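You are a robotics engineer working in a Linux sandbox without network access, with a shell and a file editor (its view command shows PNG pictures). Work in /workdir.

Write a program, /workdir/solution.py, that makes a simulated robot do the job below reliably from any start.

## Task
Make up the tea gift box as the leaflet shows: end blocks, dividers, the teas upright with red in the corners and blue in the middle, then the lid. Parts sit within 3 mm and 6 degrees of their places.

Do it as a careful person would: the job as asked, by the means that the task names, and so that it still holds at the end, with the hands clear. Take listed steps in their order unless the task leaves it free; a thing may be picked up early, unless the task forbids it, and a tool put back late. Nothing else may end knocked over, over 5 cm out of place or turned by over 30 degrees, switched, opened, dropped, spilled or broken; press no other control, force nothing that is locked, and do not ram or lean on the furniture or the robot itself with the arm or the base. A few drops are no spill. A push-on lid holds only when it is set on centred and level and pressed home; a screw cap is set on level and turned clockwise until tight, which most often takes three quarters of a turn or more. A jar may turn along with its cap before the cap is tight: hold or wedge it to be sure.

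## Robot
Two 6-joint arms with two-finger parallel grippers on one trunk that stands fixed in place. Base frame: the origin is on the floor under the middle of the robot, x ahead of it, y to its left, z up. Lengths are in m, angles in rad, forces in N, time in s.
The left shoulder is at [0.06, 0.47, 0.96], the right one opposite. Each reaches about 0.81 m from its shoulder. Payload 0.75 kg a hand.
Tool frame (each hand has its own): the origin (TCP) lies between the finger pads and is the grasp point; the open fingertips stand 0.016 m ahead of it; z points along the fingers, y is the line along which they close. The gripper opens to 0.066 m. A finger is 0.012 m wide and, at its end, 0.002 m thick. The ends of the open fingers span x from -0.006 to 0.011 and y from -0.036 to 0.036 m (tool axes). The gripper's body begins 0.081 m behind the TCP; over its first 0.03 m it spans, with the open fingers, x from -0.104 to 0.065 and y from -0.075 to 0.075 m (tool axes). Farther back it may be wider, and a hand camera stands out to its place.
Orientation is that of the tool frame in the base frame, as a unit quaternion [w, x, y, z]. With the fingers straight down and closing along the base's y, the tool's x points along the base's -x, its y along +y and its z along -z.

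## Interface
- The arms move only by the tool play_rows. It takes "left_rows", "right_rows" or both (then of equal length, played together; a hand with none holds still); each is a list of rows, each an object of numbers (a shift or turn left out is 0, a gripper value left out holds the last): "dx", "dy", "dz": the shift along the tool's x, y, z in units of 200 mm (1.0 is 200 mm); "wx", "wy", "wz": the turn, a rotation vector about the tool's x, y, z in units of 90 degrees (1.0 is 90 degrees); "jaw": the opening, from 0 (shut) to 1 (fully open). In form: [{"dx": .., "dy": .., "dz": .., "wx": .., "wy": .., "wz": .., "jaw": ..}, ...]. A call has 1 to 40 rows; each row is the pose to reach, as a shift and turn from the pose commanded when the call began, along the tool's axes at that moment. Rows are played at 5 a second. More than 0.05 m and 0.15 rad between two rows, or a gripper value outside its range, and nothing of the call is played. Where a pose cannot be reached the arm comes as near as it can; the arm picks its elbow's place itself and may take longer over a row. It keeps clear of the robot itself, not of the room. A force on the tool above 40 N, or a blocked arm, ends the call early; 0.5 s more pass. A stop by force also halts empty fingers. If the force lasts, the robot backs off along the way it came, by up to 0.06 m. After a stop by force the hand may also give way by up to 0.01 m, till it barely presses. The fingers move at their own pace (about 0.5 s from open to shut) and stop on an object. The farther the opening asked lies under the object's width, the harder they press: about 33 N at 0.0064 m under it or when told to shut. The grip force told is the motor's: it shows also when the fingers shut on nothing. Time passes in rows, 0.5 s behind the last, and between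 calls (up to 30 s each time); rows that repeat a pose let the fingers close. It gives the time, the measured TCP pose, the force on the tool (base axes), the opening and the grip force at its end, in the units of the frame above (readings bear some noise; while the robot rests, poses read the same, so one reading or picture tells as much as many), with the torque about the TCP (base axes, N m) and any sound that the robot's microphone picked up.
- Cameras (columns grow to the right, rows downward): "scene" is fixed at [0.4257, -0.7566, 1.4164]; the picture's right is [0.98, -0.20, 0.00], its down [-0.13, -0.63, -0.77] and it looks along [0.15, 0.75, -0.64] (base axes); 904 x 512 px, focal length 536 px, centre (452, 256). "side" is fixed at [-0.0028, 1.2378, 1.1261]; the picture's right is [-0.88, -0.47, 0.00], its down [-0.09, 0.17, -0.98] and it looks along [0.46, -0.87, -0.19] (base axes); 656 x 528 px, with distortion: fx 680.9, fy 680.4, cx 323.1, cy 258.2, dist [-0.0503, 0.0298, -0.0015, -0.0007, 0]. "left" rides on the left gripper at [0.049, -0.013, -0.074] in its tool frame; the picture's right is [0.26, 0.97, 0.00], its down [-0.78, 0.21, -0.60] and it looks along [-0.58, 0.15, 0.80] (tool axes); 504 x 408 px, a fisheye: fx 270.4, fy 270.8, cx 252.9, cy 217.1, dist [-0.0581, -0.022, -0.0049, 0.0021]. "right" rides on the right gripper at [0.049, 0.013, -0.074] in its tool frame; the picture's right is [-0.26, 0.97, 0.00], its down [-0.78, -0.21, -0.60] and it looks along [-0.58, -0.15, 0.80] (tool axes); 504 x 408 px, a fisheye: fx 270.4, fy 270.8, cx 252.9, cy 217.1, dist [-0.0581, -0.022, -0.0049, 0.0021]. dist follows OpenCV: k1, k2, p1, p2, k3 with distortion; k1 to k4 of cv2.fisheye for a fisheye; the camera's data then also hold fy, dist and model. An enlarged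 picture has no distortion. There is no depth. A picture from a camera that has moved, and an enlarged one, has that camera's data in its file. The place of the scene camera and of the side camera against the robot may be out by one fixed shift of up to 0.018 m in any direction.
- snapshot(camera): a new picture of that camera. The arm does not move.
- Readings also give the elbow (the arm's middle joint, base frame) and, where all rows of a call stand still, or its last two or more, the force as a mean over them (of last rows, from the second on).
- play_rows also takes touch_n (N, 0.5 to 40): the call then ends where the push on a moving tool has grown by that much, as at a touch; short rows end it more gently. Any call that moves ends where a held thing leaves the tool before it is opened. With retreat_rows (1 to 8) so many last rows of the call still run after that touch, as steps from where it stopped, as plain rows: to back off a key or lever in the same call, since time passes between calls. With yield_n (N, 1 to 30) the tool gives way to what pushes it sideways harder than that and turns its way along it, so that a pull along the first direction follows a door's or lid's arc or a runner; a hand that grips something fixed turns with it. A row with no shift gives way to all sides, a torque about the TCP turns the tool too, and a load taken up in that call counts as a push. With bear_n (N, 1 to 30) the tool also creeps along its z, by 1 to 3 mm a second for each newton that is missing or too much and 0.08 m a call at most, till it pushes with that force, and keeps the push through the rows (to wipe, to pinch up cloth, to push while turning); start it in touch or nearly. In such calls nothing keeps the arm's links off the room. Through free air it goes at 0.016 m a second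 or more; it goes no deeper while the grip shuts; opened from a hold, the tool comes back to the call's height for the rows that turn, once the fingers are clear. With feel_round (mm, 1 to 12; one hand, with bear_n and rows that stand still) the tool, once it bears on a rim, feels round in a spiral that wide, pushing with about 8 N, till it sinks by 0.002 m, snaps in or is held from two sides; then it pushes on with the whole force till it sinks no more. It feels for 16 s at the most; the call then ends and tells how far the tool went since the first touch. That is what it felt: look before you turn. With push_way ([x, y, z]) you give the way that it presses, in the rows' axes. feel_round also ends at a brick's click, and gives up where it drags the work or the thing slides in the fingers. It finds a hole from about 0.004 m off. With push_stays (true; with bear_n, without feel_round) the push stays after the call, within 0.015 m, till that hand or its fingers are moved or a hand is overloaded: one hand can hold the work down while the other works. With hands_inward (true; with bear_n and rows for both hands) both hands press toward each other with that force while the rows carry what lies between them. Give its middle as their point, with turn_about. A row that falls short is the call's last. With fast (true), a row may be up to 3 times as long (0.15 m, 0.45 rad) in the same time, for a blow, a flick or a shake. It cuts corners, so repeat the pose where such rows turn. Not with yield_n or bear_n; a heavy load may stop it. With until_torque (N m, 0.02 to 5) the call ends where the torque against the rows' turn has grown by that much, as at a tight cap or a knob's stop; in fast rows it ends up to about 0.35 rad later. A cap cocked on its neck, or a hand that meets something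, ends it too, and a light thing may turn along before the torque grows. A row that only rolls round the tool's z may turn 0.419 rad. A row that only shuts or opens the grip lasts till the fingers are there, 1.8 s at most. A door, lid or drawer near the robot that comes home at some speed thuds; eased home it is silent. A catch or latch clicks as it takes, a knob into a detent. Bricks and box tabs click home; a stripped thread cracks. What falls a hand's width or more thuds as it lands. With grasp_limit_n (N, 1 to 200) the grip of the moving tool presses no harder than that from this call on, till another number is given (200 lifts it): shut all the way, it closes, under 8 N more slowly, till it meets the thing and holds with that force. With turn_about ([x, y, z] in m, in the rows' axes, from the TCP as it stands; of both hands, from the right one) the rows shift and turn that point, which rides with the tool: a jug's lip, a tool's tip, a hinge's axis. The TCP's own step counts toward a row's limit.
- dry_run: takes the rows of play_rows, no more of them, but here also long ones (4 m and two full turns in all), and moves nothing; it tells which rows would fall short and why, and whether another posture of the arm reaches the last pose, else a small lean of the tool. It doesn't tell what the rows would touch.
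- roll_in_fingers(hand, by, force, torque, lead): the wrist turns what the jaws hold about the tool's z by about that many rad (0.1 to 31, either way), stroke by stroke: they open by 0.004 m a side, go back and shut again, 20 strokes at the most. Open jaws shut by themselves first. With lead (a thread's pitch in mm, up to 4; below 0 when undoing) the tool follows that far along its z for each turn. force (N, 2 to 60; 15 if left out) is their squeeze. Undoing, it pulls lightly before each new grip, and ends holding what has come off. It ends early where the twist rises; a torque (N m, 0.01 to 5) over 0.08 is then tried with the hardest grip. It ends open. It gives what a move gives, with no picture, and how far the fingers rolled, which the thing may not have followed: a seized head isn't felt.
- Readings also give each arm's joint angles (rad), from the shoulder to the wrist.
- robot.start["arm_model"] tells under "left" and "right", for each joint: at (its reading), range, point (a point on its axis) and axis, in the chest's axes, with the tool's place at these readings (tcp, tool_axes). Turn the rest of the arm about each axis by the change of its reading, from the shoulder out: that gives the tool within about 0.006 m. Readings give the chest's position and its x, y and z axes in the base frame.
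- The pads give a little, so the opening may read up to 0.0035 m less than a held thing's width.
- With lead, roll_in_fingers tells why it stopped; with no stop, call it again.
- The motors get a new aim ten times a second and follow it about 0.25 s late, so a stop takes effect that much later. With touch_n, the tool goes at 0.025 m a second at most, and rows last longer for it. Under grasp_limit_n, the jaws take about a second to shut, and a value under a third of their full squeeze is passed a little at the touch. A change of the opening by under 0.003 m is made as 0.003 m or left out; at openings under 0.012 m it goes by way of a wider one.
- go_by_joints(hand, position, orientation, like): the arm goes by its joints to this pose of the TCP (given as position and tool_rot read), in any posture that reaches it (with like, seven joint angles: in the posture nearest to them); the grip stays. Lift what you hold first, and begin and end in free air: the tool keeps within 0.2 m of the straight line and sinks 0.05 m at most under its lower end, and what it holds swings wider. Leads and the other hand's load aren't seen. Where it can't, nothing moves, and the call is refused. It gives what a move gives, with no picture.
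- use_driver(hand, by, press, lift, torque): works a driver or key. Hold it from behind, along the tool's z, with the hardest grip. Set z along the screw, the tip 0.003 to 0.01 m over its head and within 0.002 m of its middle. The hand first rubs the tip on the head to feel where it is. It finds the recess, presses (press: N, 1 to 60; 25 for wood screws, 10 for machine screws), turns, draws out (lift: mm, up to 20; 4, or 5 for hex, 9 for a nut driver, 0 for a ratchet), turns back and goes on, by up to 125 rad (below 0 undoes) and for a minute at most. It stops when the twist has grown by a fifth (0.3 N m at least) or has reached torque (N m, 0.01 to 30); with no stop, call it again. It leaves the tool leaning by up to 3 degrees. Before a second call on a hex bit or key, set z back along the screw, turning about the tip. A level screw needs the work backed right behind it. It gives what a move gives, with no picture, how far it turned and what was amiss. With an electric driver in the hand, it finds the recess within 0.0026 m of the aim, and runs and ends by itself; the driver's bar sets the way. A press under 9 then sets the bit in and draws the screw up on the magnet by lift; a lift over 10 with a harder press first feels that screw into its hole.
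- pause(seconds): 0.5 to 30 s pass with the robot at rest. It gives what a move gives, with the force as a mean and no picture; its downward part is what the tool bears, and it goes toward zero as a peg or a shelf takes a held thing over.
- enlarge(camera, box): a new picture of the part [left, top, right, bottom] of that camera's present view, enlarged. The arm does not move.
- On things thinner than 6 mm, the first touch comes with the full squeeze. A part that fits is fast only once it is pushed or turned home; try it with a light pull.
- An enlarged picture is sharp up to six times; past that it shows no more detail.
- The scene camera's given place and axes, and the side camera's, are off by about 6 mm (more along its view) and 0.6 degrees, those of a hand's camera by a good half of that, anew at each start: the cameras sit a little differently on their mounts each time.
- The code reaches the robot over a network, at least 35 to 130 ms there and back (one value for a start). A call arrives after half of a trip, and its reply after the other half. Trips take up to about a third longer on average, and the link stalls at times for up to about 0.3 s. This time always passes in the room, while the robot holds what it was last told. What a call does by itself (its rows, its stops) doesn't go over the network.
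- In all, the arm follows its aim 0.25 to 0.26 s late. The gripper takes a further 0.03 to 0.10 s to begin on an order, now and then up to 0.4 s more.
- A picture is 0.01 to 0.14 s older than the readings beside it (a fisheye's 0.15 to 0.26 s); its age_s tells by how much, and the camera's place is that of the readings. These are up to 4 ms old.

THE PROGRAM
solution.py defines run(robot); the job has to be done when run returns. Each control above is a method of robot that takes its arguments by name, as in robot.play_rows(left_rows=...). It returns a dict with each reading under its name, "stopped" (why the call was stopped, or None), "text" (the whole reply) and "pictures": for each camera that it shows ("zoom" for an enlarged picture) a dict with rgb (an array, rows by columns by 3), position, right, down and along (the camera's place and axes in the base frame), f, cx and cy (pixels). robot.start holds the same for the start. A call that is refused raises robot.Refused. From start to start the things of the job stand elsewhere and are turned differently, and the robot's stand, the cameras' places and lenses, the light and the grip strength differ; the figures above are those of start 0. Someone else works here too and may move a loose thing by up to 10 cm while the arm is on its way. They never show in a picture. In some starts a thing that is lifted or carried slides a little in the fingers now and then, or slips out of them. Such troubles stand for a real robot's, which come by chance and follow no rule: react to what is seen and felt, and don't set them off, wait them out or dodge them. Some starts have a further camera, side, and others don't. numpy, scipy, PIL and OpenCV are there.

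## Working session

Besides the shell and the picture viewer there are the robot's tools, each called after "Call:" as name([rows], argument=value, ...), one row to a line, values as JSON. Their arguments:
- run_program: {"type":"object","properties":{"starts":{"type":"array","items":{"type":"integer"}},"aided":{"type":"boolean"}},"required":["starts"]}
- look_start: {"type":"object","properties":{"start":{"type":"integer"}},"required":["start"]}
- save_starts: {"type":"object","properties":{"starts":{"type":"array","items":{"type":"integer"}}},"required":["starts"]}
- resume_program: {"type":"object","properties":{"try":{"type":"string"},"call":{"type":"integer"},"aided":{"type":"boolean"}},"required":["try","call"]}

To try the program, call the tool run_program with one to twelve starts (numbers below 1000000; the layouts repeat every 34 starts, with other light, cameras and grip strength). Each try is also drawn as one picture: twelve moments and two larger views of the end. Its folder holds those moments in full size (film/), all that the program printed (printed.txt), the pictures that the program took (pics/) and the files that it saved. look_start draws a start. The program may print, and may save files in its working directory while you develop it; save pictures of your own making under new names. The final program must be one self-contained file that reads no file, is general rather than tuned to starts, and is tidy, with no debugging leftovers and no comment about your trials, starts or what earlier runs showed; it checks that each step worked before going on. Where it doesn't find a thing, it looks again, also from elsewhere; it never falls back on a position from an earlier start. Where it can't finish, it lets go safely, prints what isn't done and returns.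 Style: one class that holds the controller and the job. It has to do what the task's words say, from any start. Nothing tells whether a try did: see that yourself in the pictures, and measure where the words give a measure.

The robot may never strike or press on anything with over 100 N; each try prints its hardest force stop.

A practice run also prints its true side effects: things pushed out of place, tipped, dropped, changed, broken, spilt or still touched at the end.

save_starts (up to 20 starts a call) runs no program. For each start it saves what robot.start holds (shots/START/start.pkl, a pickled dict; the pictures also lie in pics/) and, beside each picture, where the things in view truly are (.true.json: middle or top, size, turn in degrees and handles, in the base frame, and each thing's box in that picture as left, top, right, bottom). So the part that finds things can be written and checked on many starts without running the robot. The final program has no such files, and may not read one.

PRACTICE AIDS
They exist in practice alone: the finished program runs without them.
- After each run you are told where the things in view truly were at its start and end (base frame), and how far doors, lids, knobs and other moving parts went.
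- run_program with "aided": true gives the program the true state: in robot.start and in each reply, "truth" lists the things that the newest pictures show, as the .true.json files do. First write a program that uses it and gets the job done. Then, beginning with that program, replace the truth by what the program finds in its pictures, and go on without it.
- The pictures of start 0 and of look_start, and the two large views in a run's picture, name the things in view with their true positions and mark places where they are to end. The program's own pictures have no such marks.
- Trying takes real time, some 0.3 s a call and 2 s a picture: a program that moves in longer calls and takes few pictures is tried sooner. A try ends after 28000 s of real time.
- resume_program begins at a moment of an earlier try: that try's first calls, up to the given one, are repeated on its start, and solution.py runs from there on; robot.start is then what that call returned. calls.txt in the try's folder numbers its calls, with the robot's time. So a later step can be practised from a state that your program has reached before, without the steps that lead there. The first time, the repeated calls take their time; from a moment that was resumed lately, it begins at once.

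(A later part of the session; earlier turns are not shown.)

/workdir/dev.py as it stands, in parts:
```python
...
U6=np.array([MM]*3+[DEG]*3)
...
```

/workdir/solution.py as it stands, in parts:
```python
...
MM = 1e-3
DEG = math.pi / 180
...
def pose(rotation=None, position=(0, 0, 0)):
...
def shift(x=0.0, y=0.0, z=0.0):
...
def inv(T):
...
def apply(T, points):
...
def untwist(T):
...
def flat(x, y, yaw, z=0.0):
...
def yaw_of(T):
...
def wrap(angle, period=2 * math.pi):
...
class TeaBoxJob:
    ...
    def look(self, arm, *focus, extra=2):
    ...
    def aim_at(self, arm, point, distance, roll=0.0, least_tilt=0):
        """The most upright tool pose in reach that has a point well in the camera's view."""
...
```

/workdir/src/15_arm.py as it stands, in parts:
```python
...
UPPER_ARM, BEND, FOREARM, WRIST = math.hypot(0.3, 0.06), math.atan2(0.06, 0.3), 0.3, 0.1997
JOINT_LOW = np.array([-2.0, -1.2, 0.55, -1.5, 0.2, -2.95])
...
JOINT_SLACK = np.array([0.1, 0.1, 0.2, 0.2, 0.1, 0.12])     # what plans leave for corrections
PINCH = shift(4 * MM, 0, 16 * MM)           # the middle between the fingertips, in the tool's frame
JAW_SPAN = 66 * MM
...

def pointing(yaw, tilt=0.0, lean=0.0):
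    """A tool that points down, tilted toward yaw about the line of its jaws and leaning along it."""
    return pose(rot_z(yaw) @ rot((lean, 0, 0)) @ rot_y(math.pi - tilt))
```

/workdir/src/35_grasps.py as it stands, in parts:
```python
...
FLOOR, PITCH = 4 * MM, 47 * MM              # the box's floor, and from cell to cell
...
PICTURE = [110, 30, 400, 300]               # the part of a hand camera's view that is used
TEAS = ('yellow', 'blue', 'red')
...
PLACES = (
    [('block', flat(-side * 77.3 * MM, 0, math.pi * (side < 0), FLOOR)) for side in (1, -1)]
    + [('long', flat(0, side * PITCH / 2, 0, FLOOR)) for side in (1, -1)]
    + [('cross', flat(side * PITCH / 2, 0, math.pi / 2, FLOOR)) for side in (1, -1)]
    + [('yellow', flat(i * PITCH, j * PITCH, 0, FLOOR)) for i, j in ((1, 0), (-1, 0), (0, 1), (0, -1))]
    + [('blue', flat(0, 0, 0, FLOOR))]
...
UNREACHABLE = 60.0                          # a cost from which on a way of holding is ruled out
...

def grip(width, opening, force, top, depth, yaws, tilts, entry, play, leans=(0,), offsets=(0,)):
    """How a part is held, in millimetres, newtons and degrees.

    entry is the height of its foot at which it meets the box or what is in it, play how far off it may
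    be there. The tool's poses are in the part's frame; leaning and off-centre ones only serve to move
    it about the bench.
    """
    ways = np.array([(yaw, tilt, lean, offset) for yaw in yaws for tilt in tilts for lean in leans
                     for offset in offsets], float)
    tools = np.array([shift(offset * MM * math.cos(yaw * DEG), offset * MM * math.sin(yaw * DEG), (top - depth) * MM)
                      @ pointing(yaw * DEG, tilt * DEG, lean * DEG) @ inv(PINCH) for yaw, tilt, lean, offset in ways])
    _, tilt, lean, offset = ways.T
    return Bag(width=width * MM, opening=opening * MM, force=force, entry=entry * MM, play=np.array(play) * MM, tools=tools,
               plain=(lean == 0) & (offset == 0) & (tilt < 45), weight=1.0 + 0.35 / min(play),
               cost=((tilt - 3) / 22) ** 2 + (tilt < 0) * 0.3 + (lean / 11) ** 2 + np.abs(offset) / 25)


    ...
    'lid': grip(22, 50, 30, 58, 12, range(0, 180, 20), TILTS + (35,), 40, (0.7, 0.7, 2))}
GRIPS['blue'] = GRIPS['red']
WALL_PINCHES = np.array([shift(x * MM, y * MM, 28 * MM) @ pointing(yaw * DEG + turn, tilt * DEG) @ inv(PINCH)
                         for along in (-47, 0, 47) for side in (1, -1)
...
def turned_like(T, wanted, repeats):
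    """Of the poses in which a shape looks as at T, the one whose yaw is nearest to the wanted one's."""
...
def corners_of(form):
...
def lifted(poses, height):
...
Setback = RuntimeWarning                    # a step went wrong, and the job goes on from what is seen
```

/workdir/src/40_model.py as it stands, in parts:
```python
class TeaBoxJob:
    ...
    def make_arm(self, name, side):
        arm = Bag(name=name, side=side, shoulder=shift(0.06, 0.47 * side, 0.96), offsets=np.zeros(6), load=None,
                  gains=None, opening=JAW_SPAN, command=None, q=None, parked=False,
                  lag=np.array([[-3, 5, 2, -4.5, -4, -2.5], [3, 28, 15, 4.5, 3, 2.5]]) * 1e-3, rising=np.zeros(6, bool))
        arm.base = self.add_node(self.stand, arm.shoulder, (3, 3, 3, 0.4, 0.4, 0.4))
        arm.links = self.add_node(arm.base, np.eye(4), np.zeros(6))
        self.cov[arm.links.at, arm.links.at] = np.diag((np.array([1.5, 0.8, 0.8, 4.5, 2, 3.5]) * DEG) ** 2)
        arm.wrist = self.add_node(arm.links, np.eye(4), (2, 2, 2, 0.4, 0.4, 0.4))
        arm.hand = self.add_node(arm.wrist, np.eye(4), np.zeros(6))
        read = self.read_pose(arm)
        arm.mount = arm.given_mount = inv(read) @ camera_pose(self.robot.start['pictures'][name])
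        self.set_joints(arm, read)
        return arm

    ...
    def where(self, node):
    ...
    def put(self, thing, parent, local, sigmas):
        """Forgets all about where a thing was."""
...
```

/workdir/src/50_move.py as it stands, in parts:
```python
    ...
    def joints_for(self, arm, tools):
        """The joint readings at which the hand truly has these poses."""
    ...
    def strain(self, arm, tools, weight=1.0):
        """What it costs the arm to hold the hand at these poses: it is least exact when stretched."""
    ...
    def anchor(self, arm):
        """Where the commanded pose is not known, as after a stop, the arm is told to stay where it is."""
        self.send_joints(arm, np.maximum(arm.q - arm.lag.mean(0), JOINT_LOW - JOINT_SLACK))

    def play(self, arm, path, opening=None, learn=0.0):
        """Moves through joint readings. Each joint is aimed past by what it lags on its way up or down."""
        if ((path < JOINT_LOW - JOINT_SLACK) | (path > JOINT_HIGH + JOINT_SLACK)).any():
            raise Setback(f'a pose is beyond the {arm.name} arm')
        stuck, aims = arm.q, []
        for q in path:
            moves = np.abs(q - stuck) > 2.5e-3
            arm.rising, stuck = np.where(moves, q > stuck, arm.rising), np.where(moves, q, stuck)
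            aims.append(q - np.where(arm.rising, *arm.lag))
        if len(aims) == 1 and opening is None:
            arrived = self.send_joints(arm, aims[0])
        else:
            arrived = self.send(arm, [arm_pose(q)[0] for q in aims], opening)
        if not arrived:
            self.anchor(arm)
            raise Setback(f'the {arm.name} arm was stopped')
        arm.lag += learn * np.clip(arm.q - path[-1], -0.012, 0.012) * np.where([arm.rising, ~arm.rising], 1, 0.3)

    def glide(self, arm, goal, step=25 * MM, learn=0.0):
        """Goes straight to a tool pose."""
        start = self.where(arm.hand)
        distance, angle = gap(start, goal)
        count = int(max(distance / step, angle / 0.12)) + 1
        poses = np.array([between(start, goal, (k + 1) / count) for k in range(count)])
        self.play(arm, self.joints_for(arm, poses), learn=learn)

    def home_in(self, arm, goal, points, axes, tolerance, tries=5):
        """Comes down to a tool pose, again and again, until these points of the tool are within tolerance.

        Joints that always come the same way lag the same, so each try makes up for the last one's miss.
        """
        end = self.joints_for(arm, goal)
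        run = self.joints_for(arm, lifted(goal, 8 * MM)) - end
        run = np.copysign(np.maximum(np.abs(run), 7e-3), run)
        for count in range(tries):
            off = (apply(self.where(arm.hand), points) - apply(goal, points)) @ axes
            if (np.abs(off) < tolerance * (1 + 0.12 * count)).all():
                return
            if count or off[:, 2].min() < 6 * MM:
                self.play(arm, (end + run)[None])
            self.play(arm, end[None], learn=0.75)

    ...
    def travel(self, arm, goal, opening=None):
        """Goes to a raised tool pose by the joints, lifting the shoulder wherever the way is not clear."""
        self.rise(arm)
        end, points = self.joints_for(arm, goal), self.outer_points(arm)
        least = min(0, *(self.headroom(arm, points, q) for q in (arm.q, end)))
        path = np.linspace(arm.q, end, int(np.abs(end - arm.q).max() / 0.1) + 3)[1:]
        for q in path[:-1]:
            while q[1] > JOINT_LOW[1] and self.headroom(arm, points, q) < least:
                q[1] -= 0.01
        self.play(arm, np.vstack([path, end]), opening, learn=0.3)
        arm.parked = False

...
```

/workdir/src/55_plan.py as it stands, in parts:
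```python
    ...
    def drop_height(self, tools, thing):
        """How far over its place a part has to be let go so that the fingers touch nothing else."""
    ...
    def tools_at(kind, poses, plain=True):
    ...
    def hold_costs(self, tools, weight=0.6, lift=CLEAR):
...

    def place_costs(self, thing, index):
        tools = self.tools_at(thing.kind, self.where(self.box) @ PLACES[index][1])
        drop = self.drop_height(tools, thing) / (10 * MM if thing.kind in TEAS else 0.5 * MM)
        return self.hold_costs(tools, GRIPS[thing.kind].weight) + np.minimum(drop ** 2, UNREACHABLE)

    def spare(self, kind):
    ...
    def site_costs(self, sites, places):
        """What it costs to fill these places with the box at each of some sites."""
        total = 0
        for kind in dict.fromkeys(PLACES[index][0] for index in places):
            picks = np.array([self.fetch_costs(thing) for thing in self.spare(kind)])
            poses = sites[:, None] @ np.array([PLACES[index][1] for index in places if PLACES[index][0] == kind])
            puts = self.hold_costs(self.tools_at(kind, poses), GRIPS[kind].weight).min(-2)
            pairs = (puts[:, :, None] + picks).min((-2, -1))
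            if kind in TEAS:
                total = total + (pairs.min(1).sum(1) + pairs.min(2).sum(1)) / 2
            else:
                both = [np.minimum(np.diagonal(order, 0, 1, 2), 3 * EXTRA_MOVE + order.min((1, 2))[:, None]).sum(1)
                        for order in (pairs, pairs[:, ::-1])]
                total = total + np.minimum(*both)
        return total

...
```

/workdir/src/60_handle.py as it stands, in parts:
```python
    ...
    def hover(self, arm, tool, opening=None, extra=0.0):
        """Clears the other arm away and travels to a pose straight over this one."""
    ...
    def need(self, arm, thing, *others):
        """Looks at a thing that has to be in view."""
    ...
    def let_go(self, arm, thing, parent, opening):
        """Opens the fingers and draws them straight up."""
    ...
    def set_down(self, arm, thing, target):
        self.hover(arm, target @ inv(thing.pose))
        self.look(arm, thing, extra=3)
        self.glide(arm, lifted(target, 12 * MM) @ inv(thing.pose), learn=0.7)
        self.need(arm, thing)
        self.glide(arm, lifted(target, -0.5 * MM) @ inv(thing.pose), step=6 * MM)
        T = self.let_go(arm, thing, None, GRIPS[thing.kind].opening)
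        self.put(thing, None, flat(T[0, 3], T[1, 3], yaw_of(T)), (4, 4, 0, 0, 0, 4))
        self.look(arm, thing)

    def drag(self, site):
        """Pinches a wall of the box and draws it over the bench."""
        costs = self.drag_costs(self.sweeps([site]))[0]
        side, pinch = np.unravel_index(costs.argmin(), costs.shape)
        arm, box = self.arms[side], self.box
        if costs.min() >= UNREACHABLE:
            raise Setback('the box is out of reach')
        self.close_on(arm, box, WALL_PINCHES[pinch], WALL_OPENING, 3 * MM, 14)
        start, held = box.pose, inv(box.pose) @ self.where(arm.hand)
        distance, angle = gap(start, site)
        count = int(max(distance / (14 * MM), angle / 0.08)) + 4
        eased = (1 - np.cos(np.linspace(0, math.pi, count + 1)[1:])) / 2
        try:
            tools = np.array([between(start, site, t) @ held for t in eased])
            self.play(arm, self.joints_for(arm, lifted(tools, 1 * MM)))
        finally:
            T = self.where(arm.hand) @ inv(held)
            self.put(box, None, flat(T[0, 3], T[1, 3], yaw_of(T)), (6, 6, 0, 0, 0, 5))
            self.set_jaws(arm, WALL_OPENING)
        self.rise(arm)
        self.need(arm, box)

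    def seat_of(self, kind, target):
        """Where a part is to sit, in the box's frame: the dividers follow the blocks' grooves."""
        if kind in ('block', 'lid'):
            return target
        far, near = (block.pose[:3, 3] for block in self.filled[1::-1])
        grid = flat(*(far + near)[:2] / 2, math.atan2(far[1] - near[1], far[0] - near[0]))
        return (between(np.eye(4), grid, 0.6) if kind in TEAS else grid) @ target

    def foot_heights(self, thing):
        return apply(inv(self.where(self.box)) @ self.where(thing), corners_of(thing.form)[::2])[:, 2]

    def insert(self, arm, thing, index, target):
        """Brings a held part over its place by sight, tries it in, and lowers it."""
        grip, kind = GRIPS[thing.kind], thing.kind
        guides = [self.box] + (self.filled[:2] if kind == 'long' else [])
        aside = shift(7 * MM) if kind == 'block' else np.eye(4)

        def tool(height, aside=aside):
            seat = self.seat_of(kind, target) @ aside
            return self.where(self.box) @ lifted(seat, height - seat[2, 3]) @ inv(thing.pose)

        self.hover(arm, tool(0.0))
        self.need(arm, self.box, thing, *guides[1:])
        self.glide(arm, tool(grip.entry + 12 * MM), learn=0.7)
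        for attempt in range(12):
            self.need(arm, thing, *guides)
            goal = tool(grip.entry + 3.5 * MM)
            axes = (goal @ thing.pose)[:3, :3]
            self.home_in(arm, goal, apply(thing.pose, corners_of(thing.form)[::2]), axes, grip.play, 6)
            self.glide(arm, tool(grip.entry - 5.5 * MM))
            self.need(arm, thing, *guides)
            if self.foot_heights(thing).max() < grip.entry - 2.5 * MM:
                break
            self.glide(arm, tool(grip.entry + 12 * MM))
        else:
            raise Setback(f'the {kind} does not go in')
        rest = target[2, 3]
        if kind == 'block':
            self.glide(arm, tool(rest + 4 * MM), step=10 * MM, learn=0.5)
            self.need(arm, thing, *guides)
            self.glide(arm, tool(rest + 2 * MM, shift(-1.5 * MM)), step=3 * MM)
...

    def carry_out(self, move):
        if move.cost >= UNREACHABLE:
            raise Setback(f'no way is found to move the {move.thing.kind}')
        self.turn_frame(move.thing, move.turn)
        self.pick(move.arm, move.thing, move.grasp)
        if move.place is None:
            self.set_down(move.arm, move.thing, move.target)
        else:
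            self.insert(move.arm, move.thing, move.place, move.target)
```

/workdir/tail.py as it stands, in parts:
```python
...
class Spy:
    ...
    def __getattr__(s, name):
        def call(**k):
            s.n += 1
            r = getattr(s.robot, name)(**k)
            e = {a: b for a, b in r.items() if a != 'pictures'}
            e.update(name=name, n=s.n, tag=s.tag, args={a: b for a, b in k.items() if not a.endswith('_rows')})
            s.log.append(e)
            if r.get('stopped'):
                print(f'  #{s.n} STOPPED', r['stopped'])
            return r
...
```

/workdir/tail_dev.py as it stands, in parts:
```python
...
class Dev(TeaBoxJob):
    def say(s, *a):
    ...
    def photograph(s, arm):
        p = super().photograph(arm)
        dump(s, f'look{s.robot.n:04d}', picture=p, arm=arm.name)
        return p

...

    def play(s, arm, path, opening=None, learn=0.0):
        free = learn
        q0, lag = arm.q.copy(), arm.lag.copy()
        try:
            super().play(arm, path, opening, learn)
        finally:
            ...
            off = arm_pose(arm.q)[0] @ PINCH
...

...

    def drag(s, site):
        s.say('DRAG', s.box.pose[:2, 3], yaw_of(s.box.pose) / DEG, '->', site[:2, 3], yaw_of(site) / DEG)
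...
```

```bash
cd /workdir; cp -r src old/src_017; python - <<'E'
import re
def sub(path,a,b,cnt=1):
    s=open(path).read(); assert s.count(a)>=1,(path,a); open(path,'w').write(s.replace(a,b) if cnt==0 else s.replace(a,b,cnt))
# ---- lag model
sub('src/40_model.py',"""gains=None, opening=JAW_SPAN, command=None, q=None, parked=False,
                  lag=np.array([[-3, 5, 2, -4.5, -4, -2.5], [3, 28, 15, 4.5, 3, 2.5]]) * 1e-3, rising=np.zeros(6, bool))""",
"""gains=None, opening=JAW_SPAN, command=None, q=None, parked=False, rising=np.zeros(6, bool),
                  lag=np.zeros((2, 6)))""")
sub('src/15_arm.py','''def pointing(''','''def usual_lag(q):
    """How far the joints come to rest from their aims, when they were rising and when falling."""
    reach = UPPER_ARM * math.sin(q[1] + BEND) + FOREARM * math.sin(q[1] + q[2])
    return np.array([[-3, 5, 1, -3.5, -5, -2.5], [3, 70 * reach, 17, 3.5, 5, 2.5]]) * 1e-3


def pointing(''')
s=open('src/50_move.py').read()
s=s.replace("np.maximum(arm.q - arm.lag.mean(0), JOINT_LOW - JOINT_SLACK)","np.maximum(arm.q - (usual_lag(arm.q) + arm.lag).mean(0), JOINT_LOW - JOINT_SLACK)")
s=s.replace("def play(self, arm, path, opening=None, learn=0.0):","def play(self, arm, path, opening=None, learn=0.35):")
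s=s.replace("aims.append(q - np.where(arm.rising, *arm.lag))","aims.append(q - np.where(arm.rising, *(usual_lag(q) + arm.lag)))")
s=s.replace("arm.lag += learn * np.clip(arm.q - path[-1], -0.012, 0.012) * np.where([arm.rising, ~arm.rising], 1, 0.3)",
"""arm.lag += learn * np.clip(arm.q - path[-1], -0.012, 0.012) * np.where([arm.rising, ~arm.rising], 1, 0.2)
        arm.lag = arm.lag.clip(-0.014, 0.014)""")
s=s.replace("def glide(self, arm, goal, step=25 * MM, learn=0.0):","def glide(self, arm, goal, step=25 * MM, learn=0.35):")
s=s.replace("lifted(goal, 8 * MM)) - end","lifted(goal, 9 * MM)) - end").replace("7e-3), run)","8e-3), run)").replace("learn=0.75)","learn=0.6)")
s=s.replace("self.play(arm, np.vstack([path, end]), opening, learn=0.3)","self.play(arm, np.vstack([path, end]), opening, learn=0.2)")
open('src/50_move.py','w').write(s)

s=open('src/35_grasps.py').read()
a=s.index('def grip('); b=s.index("GRIPS['blue']")
s=s[:a]+'''def grip(width, opening, force, top, depth, yaws, tilts, gates, play, sway=(0, 0), leans=(0,), offsets=(0,)):
    """How a part is held and put in, in millimetres, newtons and degrees.

    gates are the heights of its foot at which it has to pass the box's rim or what is in the box; play is
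    how far off it may be there, and sway how far it feels about. The tool's poses are in the part's frame;
    leaning and off-centre ones only serve to move it about the bench.
    """
    ways = np.array([(yaw, tilt, lean, offset) for yaw in yaws for tilt in tilts for lean in leans
                     for offset in offsets], float)
    tools = np.array([flat(0, 0, yaw * DEG, (top - depth) * MM) @ shift(offset * MM)
                      @ pointing(0, tilt * DEG, lean * DEG) @ inv(PINCH) for yaw, tilt, lean, offset in ways])
    _, tilt, lean, offset = ways.T
    return Bag(width=width * MM, opening=opening * MM, force=force, gates=np.array(gates) * MM, tools=tools,
               play=np.array(play) * MM, sway=np.array(sway) * MM, plain=(lean == 0) & (offset == 0) & (tilt < 45),
               weight=1.0 + 0.35 / min(play),
               cost=((tilt - 3) / 22) ** 2 + (tilt < 0) * 0.3 + (lean / 11) ** 2 + np.abs(offset) / 25)


TILTS = (-20, -10, 0, 7, 14, 21, 28)
FAR_TILTS = TILTS + (35, 42, 49)
GRIPS = {
    'block': grip(16, 36, 26, 56, 12, (90, -90), FAR_TILTS, [40], (4, 3, 3), leans=(0, -15, 15, -28, 28),
                  offsets=(0, -30, -52)),
    'long': grip(3, 16, 30, 36, 11, (0,), TILTS, [60], (1.0, 0.6, 2), sway=(0, 3)),
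    'cross': grip(3, 16, 30, 36, 10, (0,), TILTS, [40], (0.9, 0.9, 2)),
    'red': grip(41, 62, 10, 52.5, 10, (0,), FAR_TILTS, [60, 40], (0.8, 0.8, 2.5), leans=(0, -18, 18), offsets=(0, -9)),
    'yellow': grip(41, 62, 10, 52.5, 10, (0,), FAR_TILTS, [60, 40], (0.8, 0.8, 2.5)),
    'lid': grip(22, 50, 30, 58, 12, range(0, 180, 20), TILTS + (35,), [60, 40], (0.8, 0.8, 2.5))}
'''+s[b:]
s=s.replace("WALL_PINCHES = np","BLOCK_SLANTS = np.array([flat(36 * MM, 0, turn * DEG) for turn in (24, -24)])\nWALL_PINCHES = np",1)
open('src/35_grasps.py','w').write(s)

s=open('src/55_plan.py').read()
s=s.replace('''    def place_costs(self, thing, index):
        tools = self.tools_at(thing.kind, self.where(self.box) @ PLACES[index][1])
        drop = self.drop_height(tools, thing) / (10 * MM if thing.kind in TEAS else 0.5 * MM)
        return self.hold_costs(tools, GRIPS[thing.kind].weight) + np.minimum(drop ** 2, UNREACHABLE)
''','''    def put_costs(self, kind, poses):
        """What it costs to put parts in at these poses; a block goes in at a slant."""
        costs = self.hold_costs(self.tools_at(kind, poses), GRIPS[kind].weight)
        if kind == 'block':
            slanted = [self.hold_costs(self.tools_at(kind, poses @ slant)) for slant in BLOCK_SLANTS]
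            costs = np.maximum(costs, np.minimum(*slanted))
        return costs

    def place_costs(self, thing, index):
        seat = self.where(self.box) @ PLACES[index][1]
        drop = self.drop_height(self.tools_at(thing.kind, seat), thing) / (10 * MM if thing.kind in TEAS else 0.5 * MM)
        return self.put_costs(thing.kind, seat) + np.minimum(drop ** 2, UNREACHABLE)
''')
s=s.replace("puts = self.hold_costs(self.tools_at(kind, poses), GRIPS[kind].weight).min(-2)","puts = self.put_costs(kind, poses).min(-2)")
open('src/55_plan.py','w').write(s)

s=open('src/60_handle.py').read()
s=s.replace("self.glide(arm, lifted(target, -0.5 * MM) @ inv(thing.pose), step=6 * MM)","self.glide(arm, lifted(target, -0.5 * MM) @ inv(thing.pose), step=6 * MM, learn=0)")
s=s.replace("self.play(arm, self.joints_for(arm, lifted(tools, 1 * MM)))","self.play(arm, self.joints_for(arm, lifted(tools, 1 * MM)), learn=0)")
a=s.index('    def seat_of('); b=s.index('    def carry_out(')
s=s[:a]+'''    def seat_of(self, kind, target):
        """Where the parts that are in the box leave room for the next one, in the box's frame."""
        blocks, longs, crosses = ([thing.pose[:2, 3] for thing in self.filled[k:k + 2] if thing] for k in (0, 2, 4))
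        if kind in ('long', 'cross'):
            a, b = blocks if kind == 'long' else longs
            return flat(*(a + b) / 2, wrap(math.atan2(a[1] - b[1], a[0] - b[0]), math.pi / 2)) @ target
        if kind in TEAS:
            drift = np.array([np.mean(crosses, 0)[0], np.mean(longs, 0)[1]])
            return shift(*drift * np.where(np.abs(target[:2, 3]) < PITCH / 2, 1, 0.5)) @ target
        return target

    def over(self, thing, seat, height):
        """The tool pose at which a held part is over a seat in the box, with its foot at this height."""
        return self.where(self.box) @ lifted(seat, height - seat[2, 3]) @ inv(thing.pose)

    def in_box(self, thing):
        return inv(self.where(self.box)) @ self.where(thing)

    def foot_heights(self, thing):
        return apply(self.in_box(thing), corners_of(thing.form)[::2])[:, 2]

    def watch(self, arm, thing):
        """Looks at a held part, and at the box and the parts that guide it."""
        guides = {'long': self.filled[:2], 'cross': self.filled[2:4]}.get(thing.kind, [])
        self.need(arm, thing, self.box, *guides)

    def pass_gate(self, arm, thing, mouth, level):
        """Lines a held part up by sight just over a rim and feels its way in; mouth gives the pose for it."""
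        grip, feet = GRIPS[thing.kind], corners_of(thing.form)[::2]
        t = np.linspace(0, 1, 33)[1:] if grip.sway.any() else np.ones(1)
        heights = level + np.interp(t, (0, 0.12, 1), (3.5, -1, -5.5)) * MM
        swings = np.interp(t, (0, 0.12, 0.85, 1), (0, 0.5, 1, 0)) * np.array([np.cos(18 * t), np.sin(18 * t)])
        for _ in range(10):
            self.glide(arm, self.over(thing, mouth(), level + 12 * MM))
            self.watch(arm, thing)
            goal = self.over(thing, mouth(), level + 3.5 * MM)
            self.home_in(arm, goal, apply(thing.pose, feet), (goal @ thing.pose)[:3, :3], grip.play)
            tools = [self.over(thing, mouth() @ shift(*swing * grip.sway), h) for swing, h in zip(swings.T, heights)]
            self.play(arm, self.joints_for(arm, np.array(tools)), learn=0)
            self.watch(arm, thing)
            if self.foot_heights(thing).max() < level - 2.3 * MM:
                return
        raise Setback(f'the {thing.kind} does not go in')

    def fit_block(self, arm, thing, target):
        """Turns a block that is between the box's sides square to them, and slides it up to the end wall."""
        self.glide(arm, self.over(thing, self.in_box(thing), 27 * MM), learn=0)
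        self.glide(arm, self.over(thing, target @ shift(34 * MM), 25 * MM), learn=0)
        self.watch(arm, thing)
        self.glide(arm, self.over(thing, target @ shift(7 * MM), FLOOR + 6 * MM), step=8 * MM, learn=0.3)
        for push in (3, 3, 5, 7):
            self.watch(arm, thing)
            if (inv(target) @ self.in_box(thing))[0, 3] < 0.3 * MM:
                return
            self.glide(arm, self.over(thing, target @ shift(-push * MM), FLOOR + 5 * MM), step=3 * MM, learn=0)

    def insert(self, arm, thing, index, target):
        """Brings a held part over its place by sight, tries it in, lowers it and lets it go."""
        grip, kind, slant = GRIPS[thing.kind], thing.kind, np.eye(4)
        if kind == 'block':
            slant = min(BLOCK_SLANTS, key=lambda slant: self.strain(arm, self.over(thing, target @ slant, 0.06)))
        self.hover(arm, self.over(thing, target @ slant, 0.0))
        self.need(arm, self.box, thing)
        for level in grip.gates:
            inward = shift(-0.03 * target[0, 3] * (kind in TEAS and level > grip.gates[-1]))
            self.pass_gate(arm, thing, lambda: inward @ self.seat_of(kind, target) @ slant, level)
        rest, seat = target[2, 3], target
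        if kind == 'block':
            self.fit_block(arm, thing, target)
            seat = target @ shift(-1.5 * MM)
        else:
            self.glide(arm, self.over(thing, self.seat_of(kind, target), rest + 8 * MM + 10 * MM * (kind in TEAS)),
                       step=5 * MM, learn=0)
            self.watch(arm, thing)
        drop = self.drop_height(self.over(thing, seat, rest)[None], thing)[0] if kind in TEAS else 0.0
        for press in np.array([1, 3, 5]) * MM:
            self.glide(arm, self.over(thing, seat, rest + min(drop, 20 * MM) - press), step=4 * MM, learn=0)
            self.watch(arm, thing)
            if self.foot_heights(thing).max() < rest + drop + 2 * MM:
                break
        self.let_go(arm, thing, self.box, grip.width + (7 if kind in TEAS else 13) * MM)
        seat = turned_like(self.seat_of(kind, target), thing.pose, thing.form.repeats)
        self.put(thing, self.box, seat, (1.2, 1.2, 0.6, 0.6, 0.6, 1.2))
        self.filled[index] = thing
        self.view_box(arm)

    def view_box(self, arm):
        """Looks into the box from above."""
        tools = np.array([self.aim_at(arm, self.box.pose[:2, 3], 0.13, roll) for roll in (0, 0.8, -0.8, 1.6, -1.6)])
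        turns = np.abs(self.joints_for(arm, tools)[:, 5] - arm.q[5])
        self.travel(arm, tools[np.argmin(self.strain(arm, tools) + turns)], JAW_SPAN)
        return self.look(arm, self.box, *[thing for thing in self.filled if thing], extra=0)

'''+s[b:]
open('src/60_handle.py','w').write(s)

s=open('tail_dev.py').read()
s=s.replace("""        p = super().photograph(arm)
""","""        r = s.robot.enlarge(camera=arm.name, box=PICTURE)
        p, s.truth = r['pictures']['zoom'], r.get('truth')
""")
s=s.replace("def play(s, arm, path, opening=None, learn=0.0):","def play(s, arm, path, opening=None, learn=0.35):")
s=s.replace("""    def drag(s, site):""","""    def view_box(s, arm):
        r = super().view_box(arm)
        s.say('VIEW', ' | '.join(f'{t.kind[:3]} {np.round(untwist(inv(turned_like(PLACES[i][1], t.pose, t.form.repeats)) @ t.pose) / U6, 1)}' for i, t in enumerate(s.filled) if t))
        if s.truth:
            tr = s.truth['things'] if isinstance(s.truth, dict) else s.truth
            box = [t for t in tr if t['name'] == 'tea gift box']
            if box:
                B = flat(*box[0]['centre'][:2], box[0]['yaw'] * DEG, .74)
                B = turned_like(B, s.box.pose, 2)
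                out = []
                for t in tr:
                    p = apply(inv(B), t['centre']) / MM
                    if np.abs(p[:2]).max() < 90 and t is not box[0]:
                        out.append(f"{t['name'][:6]} {np.round(p, 1)} y{wrap(t['yaw'] - yaw_of(B) / DEG, 90):.0f} t{t['tilt']}")
                s.say('TRUE', ' | '.join(out))
        return r

    def pass_gate(s, arm, thing, mouth, level):
        n = s.robot.n
        s.pecks = 0
        super().pass_gate(arm, thing, mouth, level)
        s.say('GATE', thing.kind, f'{level * 1e3:.0f} pecks {s.pecks} calls {s.robot.n - n}')

    def foot_heights(s, thing):
        s.pecks = getattr(s, 'pecks', 0) + 1
        return super().foot_heights(thing)

    def drag(s, site):""")
s=s.replace("            e = {a: b for a, b in r.items() if a != 'pictures'}","            e = {a: b for a, b in r.items() if a not in ('pictures', 'truth')}")
open('tail_dev.py','w').write(s)
E
echo '{"upto":16,"troubles":2}' > cfg.json; python build.py tail.py tail_dev.py; python -c "
import ast;ast.parse(open('solution.py').read())"; python - <<'E'
import sys; sys.path.insert(0,'/workdir')
from dev import *
import importlib.util
old={}
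exec(''.join(open(f).read() for f in sorted(glob.glob('/workdir/old/src_017/[123]*.py'))),old)
for k in GRIPS: print(k,np.abs(GRIPS[k].tools-old['GRIPS'][k].tools).max())
E
```

```text
block 5.551115123125783e-17
long 0.0
cross 0.0
red 0.0
yellow 0.0
lid 0.0
blue 0.0
```

Call:
run_program(starts=[4,7,20,30], aided=true)

```text
start 4: the program ran to its end; ended at 255 s after 185 calls; force stops 0; side effects: tea cross is still touched; picture: runs/018_start4/film.png
truly, at the start (base frame, m): tea gift box middle [0.401, 0.038, 0.76], turned 159.0 degrees; grooved end block middle [0.581, -0.11, 0.768], turned 85.0 degrees; grooved end block middle [0.572, -0.171, 0.768], turned -97.0 degrees; long divider middle [0.295, 0.313, 0.768], turned -91.0 degrees; cross divider middle [0.327, 0.312, 0.768], turned -91.0 degrees; long divider middle [0.359, 0.311, 0.768], turned -91.0 degrees; cross divider middle [0.391, 0.31, 0.768], turned -91.0 degrees; little tea carton middle [0.458, -0.268, 0.766], turned -108.0 degrees; tea tube middle [0.458, -0.162, 0.766], turned 173.0 degrees; little tea carton middle [0.554, -0.29, 0.766], turned 110.0 degrees; tea tube middle [0.398, -0.373, 0.766], turned -111.0 degrees; little tea carton middle [0.505, -0.372, 0.766], turned 97.0 degrees; tea tube middle [0.575, -0.383, 0.766], turned -93.0 degrees; little tea carton middle [0.372, -0.126, 0.766], turned 38.0 degrees; tea tube middle [0.647, -0.336, 0.766], turned -80.0 degrees; little tea carton middle [0.336, -0.458, 0.766], turned -162.0 degrees
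truly, at the end (base frame, m): tea gift box middle [0.406, 0.046, 0.76], turned 159.0 degrees; grooved end block middle [0.334, 0.074, 0.772], turned 159.0 degrees; grooved end block middle [0.478, 0.019, 0.772], turned -21.0 degrees; long divider middle [0.398, 0.024, 0.762], turned -21.0 degrees; cross divider middle [0.427, 0.034, 0.815], turned -111.0 degrees; long divider middle [0.416, 0.068, 0.762], turned -21.0 degrees; cross divider middle [0.385, 0.054, 0.762], turned -111.0 degrees; little tea carton middle [0.458, -0.268, 0.766], turned -108.0 degrees; tea tube middle [0.458, -0.162, 0.766], turned 173.0 degrees; little tea carton middle [0.554, -0.29, 0.766], turned 110.0 degrees; tea tube middle [0.398, -0.373, 0.766], turned -111.0 degrees; little tea carton middle [0.505, -0.372, 0.766], turned 97.0 degrees; tea tube middle [0.575, -0.383, 0.766], turned -93.0 degrees; little tea carton middle [0.372, -0.126, 0.766], turned 38.0 degrees; tea tube middle [0.647, -0.336, 0.766], turned -80.0 degrees; little tea carton middle [0.336, -0.458, 0.766], turned -162.0 degrees

start 7: the program ran to its end; ended at 480 s after 307 calls; force stops 0; side effects: tea long is still touched; picture: runs/018_start7/film.png
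truly, at the start (base frame, m): tea gift box middle [0.429, -0.055, 0.76], turned -98.0 degrees; grooved end block middle [0.574, -0.189, 0.768], turned -83.0 degrees; grooved end block middle [0.463, -0.274, 0.768], turned -103.0 degrees; long divider middle [0.306, 0.206, 0.768], turned -98.0 degrees; cross divider middle [0.337, 0.202, 0.768], turned -98.0 degrees; long divider middle [0.369, 0.197, 0.768], turned -98.0 degrees; cross divider middle [0.401, 0.193, 0.768], turned -98.0 degrees; little tea carton middle [0.323, -0.397, 0.766], turned 7.0 degrees; tea tube middle [0.47, -0.344, 0.766], turned -61.0 degrees; little tea carton middle [0.627, -0.385, 0.766], turned -24.0 degrees; tea tube middle [0.511, -0.495, 0.766], turned 42.0 degrees; little tea carton middle [0.633, -0.482, 0.766], turned 149.0 degrees; tea tube middle [0.609, -0.102, 0.766], turned 57.0 degrees; little tea carton middle [0.411, -0.465, 0.766], turned 8.0 degrees; tea tube middle [0.303, -0.485, 0.766], turned 121.0 degrees; little tea carton middle [0.319, -0.253, 0.766], turned -93.0 degrees
truly, at the end (base frame, m): tea gift box middle [0.411, -0.016, 0.76], turned 120.0 degrees; grooved end block middle [0.451, -0.083, 0.772], turned -60.0 degrees; grooved end block middle [0.375, 0.045, 0.772], turned 122.0 degrees; long divider middle [0.438, -0.009, 0.818], turned -59.0 degrees; cross divider middle [0.339, 0.201, 0.768], turned -97.0 degrees; long divider middle [0.394, -0.032, 0.789], turned -59.0 degrees; cross divider middle [0.403, 0.193, 0.768], turned -97.0 degrees; little tea carton middle [0.323, -0.397, 0.766], turned 7.0 degrees; tea tube middle [0.47, -0.344, 0.766], turned -61.0 degrees; little tea carton middle [0.627, -0.385, 0.766], turned -24.0 degrees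; tea tube middle [0.511, -0.495, 0.766], turned 42.0 degrees; little tea carton middle [0.633, -0.482, 0.766], turned 149.0 degrees; tea tube middle [0.609, -0.102, 0.766], turned 57.0 degrees; little tea carton middle [0.411, -0.465, 0.766], turned 8.0 degrees; tea tube middle [0.303, -0.485, 0.766], turned 121.0 degrees; little tea carton middle [0.319, -0.253, 0.766], turned -93.0 degrees

start 20: the program ran to its end; ended at 189 s after 140 calls; force stops 1, the hardest at 40 N; side effects: tea long is still touched; picture: runs/018_start20/film.png
truly, at the start (base frame, m): tea gift box middle [0.378, -0.144, 0.76], turned -87.0 degrees; grooved end block middle [0.515, -0.288, 0.768], turned 78.0 degrees; grooved end block middle [0.556, -0.667, 0.768], turned -44.0 degrees; long divider middle [0.301, 0.058, 0.768], turned -83.0 degrees; cross divider middle [0.332, 0.062, 0.768], turned -83.0 degrees; long divider middle [0.364, 0.066, 0.768], turned -83.0 degrees; cross divider middle [0.396, 0.07, 0.768], turned -83.0 degrees; little tea carton middle [0.532, -0.382, 0.766], turned -114.0 degrees; tea tube middle [0.349, -0.528, 0.766], turned 85.0 degrees; little tea carton middle [0.54, -0.202, 0.766], turned -19.0 degrees; tea tube middle [0.439, -0.605, 0.766], turned -16.0 degrees; little tea carton middle [0.602, -0.543, 0.766], turned -122.0 degrees; tea tube middle [0.61, -0.2, 0.766], turned -89.0 degrees; little tea carton middle [0.409, -0.417, 0.766], turned -57.0 degrees; tea tube middle [0.482, -0.529, 0.766], turned 2.0 degrees; little tea carton middle [0.325, -0.401, 0.766], turned 126.0 degrees
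truly, at the end (base frame, m): tea gift box middle [0.406, -0.119, 0.76], turned -87.0 degrees; grooved end block middle [0.402, -0.042, 0.772], turned 93.0 degrees; grooved end block middle [0.411, -0.193, 0.772], turned -84.0 degrees; long divider middle [0.383, -0.119, 0.762], turned -87.0 degrees; cross divider middle [0.332, 0.062, 0.768], turned -83.0 degrees; long divider middle [0.429, -0.112, 0.79], turned -87.0 degrees; cross divider middle [0.396, 0.07, 0.768], turned -83.0 degrees; little tea carton middle [0.532, -0.382, 0.766], turned -114.0 degrees; tea tube middle [0.349, -0.528, 0.766], turned 85.0 degrees; little tea carton middle [0.54, -0.202, 0.766], turned -19.0 degrees; tea tube middle [0.439, -0.605, 0.766], turned -16.0 degrees; little tea carton middle [0.602, -0.543, 0.766], turned -122.0 degrees; tea tube middle [0.61, -0.2, 0.766], turned -89.0 degrees; little tea carton middle [0.409, -0.417, 0.766], turned -57.0 degrees; tea tube middle [0.482, -0.529, 0.766], turned 2.0 degrees; little tea carton middle [0.325, -0.401, 0.766], turned 126.0 degrees
  #139 STOPPED stopped in row 8 (right hand): the force on the tool passed its limit at 40 N (the readings are from after the stop); the commanded pose is now the measured one

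start 30: the program ran to its end; ended at 262 s after 169 calls; force stops 0; side effects: tea long is still touched; picture: runs/018_start30/film.png
truly, at the start (base frame, m): tea gift box middle [0.407, 0.007, 0.76], turned 78.0 degrees; grooved end block middle [0.586, 0.059, 0.768], turned 89.0 degrees; grooved end block middle [0.413, -0.159, 0.768], turned 101.0 degrees; long divider middle [0.31, 0.288, 0.768], turned -95.0 degrees; cross divider middle [0.342, 0.285, 0.768], turned -95.0 degrees; long divider middle [0.373, 0.282, 0.768], turned -95.0 degrees; cross divider middle [0.405, 0.279, 0.768], turned -95.0 degrees; little tea carton middle [0.453, -0.226, 0.766], turned -58.0 degrees; tea tube middle [0.361, -0.281, 0.766], turned -90.0 degrees; little tea carton middle [0.482, -0.384, 0.766], turned -155.0 degrees; tea tube middle [0.478, -0.498, 0.766], turned -115.0 degrees; little tea carton middle [0.641, -0.121, 0.766], turned 105.0 degrees; tea tube middle [0.544, -0.057, 0.766], turned -23.0 degrees; little tea carton middle [0.533, -0.287, 0.766], turned 33.0 degrees; tea tube middle [0.524, -0.177, 0.766], turned 83.0 degrees; little tea carton middle [0.342, -0.397, 0.766], turned 144.0 degrees
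truly, at the end (base frame, m): tea gift box middle [0.412, 0.03, 0.76], turned 152.0 degrees; grooved end block middle [0.347, 0.064, 0.772], turned 151.0 degrees; grooved end block middle [0.479, -0.007, 0.772], turned -28.0 degrees; long divider middle [0.427, 0.047, 0.789], turned -29.0 degrees; cross divider middle [0.34, 0.285, 0.768], turned -95.0 degrees; long divider middle [0.404, 0.047, 0.837], turned -13.0 degrees; cross divider middle [0.404, 0.279, 0.768], turned -95.0 degrees; little tea carton middle [0.453, -0.226, 0.766], turned -58.0 degrees; tea tube middle [0.361, -0.281, 0.766], turned -90.0 degrees; little tea carton middle [0.482, -0.384, 0.766], turned -155.0 degrees; tea tube middle [0.478, -0.498, 0.766], turned -115.0 degrees; little tea carton middle [0.641, -0.121, 0.766], turned 105.0 degrees; tea tube middle [0.544, -0.057, 0.766], turned -23.0 degrees; little tea carton middle [0.533, -0.287, 0.766], turned 33.0 degrees; tea tube middle [0.524, -0.177, 0.766], turned 83.0 degrees; little tea carton middle [0.342, -0.397, 0.766], turned 144.0 degrees
```

```bash
cd /workdir; cat > lg.sh <<'E'
#!/bin/bash
# lg.sh RUN from to [m]: compact log between two call numbers
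awk -v a=$2 -v b=$3 '{n=substr($1,2)+0} n>=a && n<=b' runs/$1/log.txt | ( [ "$4" = m ] && cat || grep -v " move " ) | sed -E 's/ t=[0-9]+ +/ /; s/\([0-9.]+,[0-9.]+,[0-9]+\)//g; s/ +/ /g; s/\[ /[/g; s/([0-9]\.[0-9])[0-9]/\1/g; s/in hand/H/; s/seat/S/' | cut -c1-${W:-200}
E
chmod +x lg.sh; for k in 4 7 20 30; do echo == $k; grep "MOVE\|GATE\|SETB\|TRUE\|VIEW" runs/018_start$k/log.txt | sed -E 's/ +/ /g' | cut -c1-260; done
```

```text
== 4
#29 t=64 MOVE block right place 0 cost 2.2 tilt 28 [ 0.57 -0.11]
#44 t=81 GATE block 40 pecks 1 calls 5
#58 t=93 VIEW blo [-0.5 0.1 1.3 0.1 -0.2 0.3]
#58 t=93 TRUE groove [-77.3 0.3 32. ] y0 t0
#58 t=93 MOVE block right place 1 cost 2.2 tilt 28 [ 0.57 -0.17]
#73 t=110 GATE block 40 pecks 1 calls 5
#89 t=123 VIEW blo [0.4 0.3 1.3 0.2 0. 0.2] | blo [-0.1 -0.1 1.5 -0.1 0.1 -0.3]
#89 t=123 TRUE groove [-77.2 1.7 32. ] y0 t0 | groove [76.6 0.2 32. ] y-1 t0
#89 t=123 MOVE long left place 2 cost 0.3 tilt 7 [0.35 0.32]
#105 t=157 GATE long 60 pecks 1 calls 5
#114 t=166 VIEW blo [0.5 0.5 1.2 0.5 0.3 0.1] | blo [-0.1 -0.4 0.8 -0.4 0.2 -0.3] | lon [1.2 0.3 0.2 0.7 0.3 0. ]
#114 t=166 TRUE groove [-77.2 1.7 32. ] y-1 t0 | groove [76.6 0.2 32. ] y-1 t0 | long d [ 0.9 23.8 22. ] y-1 t0
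#114 t=166 MOVE long left place 3 cost 0.8 tilt 14 [0.28 0.32]
#134 t=198 GATE long 60 pecks 1 calls 10
#143 t=207 VIEW blo [1. 0.3 0.7 0.2 0.2 0.1] | blo [-0.6 -0.3 2.3 0. 0.7 0.2] | lon [ 1.1 0.2 0.2 0.3 -0.1 0.1] | lon [ 1.3 0.6 1.1 0.5 -0. -0.1]
#143 t=207 TRUE groove [-77.6 1.3 32. ] y0 t0 | groove [76.5 1.5 32. ] y1 t0 | long d [ 0.1 -22.5 22. ] y-0 t0 | long d [-0.8 24.3 22. ] y-0 t0
#143 t=207 MOVE cross left place 5 cost 0.3 tilt 7 [0.38 0.32]
#162 t=229 GATE cross 40 pecks 1 calls 5
#173 t=238 VIEW blo [ 1. 0.7 0.3 0. -0.1 -0. ] | blo [-0.9 -0.9 0.8 -0.1 0.1 0.1] | lon [ 2.1 0.2 0.3 0.2 0.1 -0.1] | lon [ 2.1 0.2 0.9 0.1 0.3 -0.2] | cro [-0.7 1.6 0. 0. 0. -0.4]
#173 t=238 TRUE groove [-77.3 0.3 32. ] y0 t0 | groove [76.9 0.6 32. ] y-0 t0 | long d [ 0.4 -23.4 22. ] y-0 t0 | long d [ 1.5 24.1 22. ] y-0 t0 | cross [-22.5 -0.1 22. ] y-0 t0
#173 t=238 MOVE cross left place 4 cost 1.3 tilt 7 [0.32 0.32]
#185 t=255 SETBACK a pose is beyond the left arm
== 7
#39 t=85 MOVE block right place 0 cost 0.4 tilt 14 [ 0.47 -0.28]
#54 t=104 GATE block 40 pecks 1 calls 5
#70 t=117 VIEW blo [ 1.4 -0.4 1.1 0.1 -0.1 -0.4]
#70 t=117 TRUE groove [-76.1 -1.2 32. ] y-1 t0
#80 t=133 MOVE block right place 1 cost 0.8 tilt 14 [ 0.58 -0.19]
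#99 t=155 GATE block 40 pecks 1 calls 5
#113 t=166 VIEW blo [ 1.4 -0.2 1.4 -0.1 0.5 -0.7] | blo [ 2. 1. 0.5 -0.3 -0. 0.3]
#113 t=166 TRUE groove [74.6 -0.5 32. ] y-0 t0 | groove [-76. 0.9 32. ] y-1 t0
#123 t=183 MOVE long left place 3 cost 1.2 tilt 14 [0.38 0.2 ]
#202 t=310 GATE long 60 pecks 10 calls 66
#215 t=325 VIEW blo [ 4.8 -0.1 1.6 -0.3 0.1 2.2] | blo [ 1.7 -0.3 2.1 0.7 -0.8 -0.7] | lon [-0. 2.4 0.1 -0.2 0.2 1.5]
#215 t=325 TRUE groove [77. 0.7 32. ] y0 t1 | groove [-73.1 1.4 32. ] y2 t0 | long d [ 4.8 -21.8 49. ] y-1 t23
#226 t=348 MOVE long left place 2 cost 1.4 tilt 21 [0.32 0.21]
#307 t=480 SETBACK the long does not go in
== 20
#29 t=72 MOVE block right place 0 cost 0.1 tilt 7 [ 0.51 -0.28]
#44 t=86 GATE block 40 pecks 1 calls 5
#58 t=97 VIEW blo [-0.2 -0. 0.9 -0.1 -0.1 0.1]
#58 t=97 TRUE groove [-77.1 1. 32. ] y0 t0
#58 t=97 MOVE block right place 1 cost 0.3 tilt 7 [ 0.56 -0.67]
#73 t=115 GATE block 40 pecks 1 calls 5
#91 t=129 VIEW blo [ 0.1 0.1 0.8 -0.1 0. 0.1] | blo [ 1.5 -0.7 1.1 0.2 0. 0.1]
#91 t=129 TRUE groove [-77.2 0.4 32. ] y0 t0 | groove [76.2 0.7 32. ] y0 t0
#91 t=129 MOVE long right place 3 cost 0.8 tilt 7 [0.3 0.06]
#106 t=150 GATE long 60 pecks 1 calls 5
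#115 t=159 VIEW blo [ 0.3 0.2 0.8 0. -0. 0.1] | blo [ 1. -0.5 1.3 -0.2 0.1 0.1] | lon [ 0.6 -0.5 0. 0.1 0.4 0. ]
#115 t=159 TRUE groove [-78.2 0.5 32. ] y0 t0 | groove [76.2 0.7 32. ] y0 t0 | long d [ -1.5 -21.9 22. ] y0 t0
#115 t=159 MOVE long right place 2 cost 1.6 tilt 14 [0.36 0.07]
#136 t=183 GATE long 60 pecks 1 calls 11
#140 t=189 SETBACK the right arm was stopped
== 30
#29 t=68 MOVE block right place 0 cost 0.8 tilt 0 [ 0.42 -0.16]
#44 t=86 GATE block 40 pecks 1 calls 5
#62 t=101 VIEW blo [ 3.2 -0.5 1. -0.5 0.7 -0.6]
#62 t=101 TRUE groove [-73.2 -1. 32. ] y0 t0
#62 t=101 MOVE block left place 1 cost 4.7 tilt 35 [0.59 0.06]
#78 t=128 GATE block 40 pecks 1 calls 5
#92 t=141 VIEW blo [ 3.8 -0.3 1.2 -0. 0.2 -0.4] | blo [-0.4 -0.1 1. 0.1 0.2 0.1]
#92 t=141 TRUE groove [77.5 -0.2 32. ] y0 t0 | groove [-73.3 0. 32. ] y-1 t0
#102 t=160 MOVE long left place 3 cost 0.1 tilt 7 [0.31 0.28]
#145 t=230 GATE long 60 pecks 5 calls 33
#158 t=244 VIEW blo [ 2.6 1.1 1.9 -0.4 -2.8 -0.1] | blo [ 4. -1. 0.3 0.5 -0.3 -0.5] | lon [ 4.1 7.3 11.2 7.3 -3.7 4.3]
#158 t=244 TRUE groove [73.8 0.6 32. ] y-1 t0 | groove [-77.4 1.6 32. ] y0 t3 | long d [ -5. -22.7 49. ] y1 t23
#158 t=244 MOVE long left place 2 cost 0.6 tilt 7 [0.38 0.28]
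#169 t=261 SETBACK the box is not seen where it should be
```

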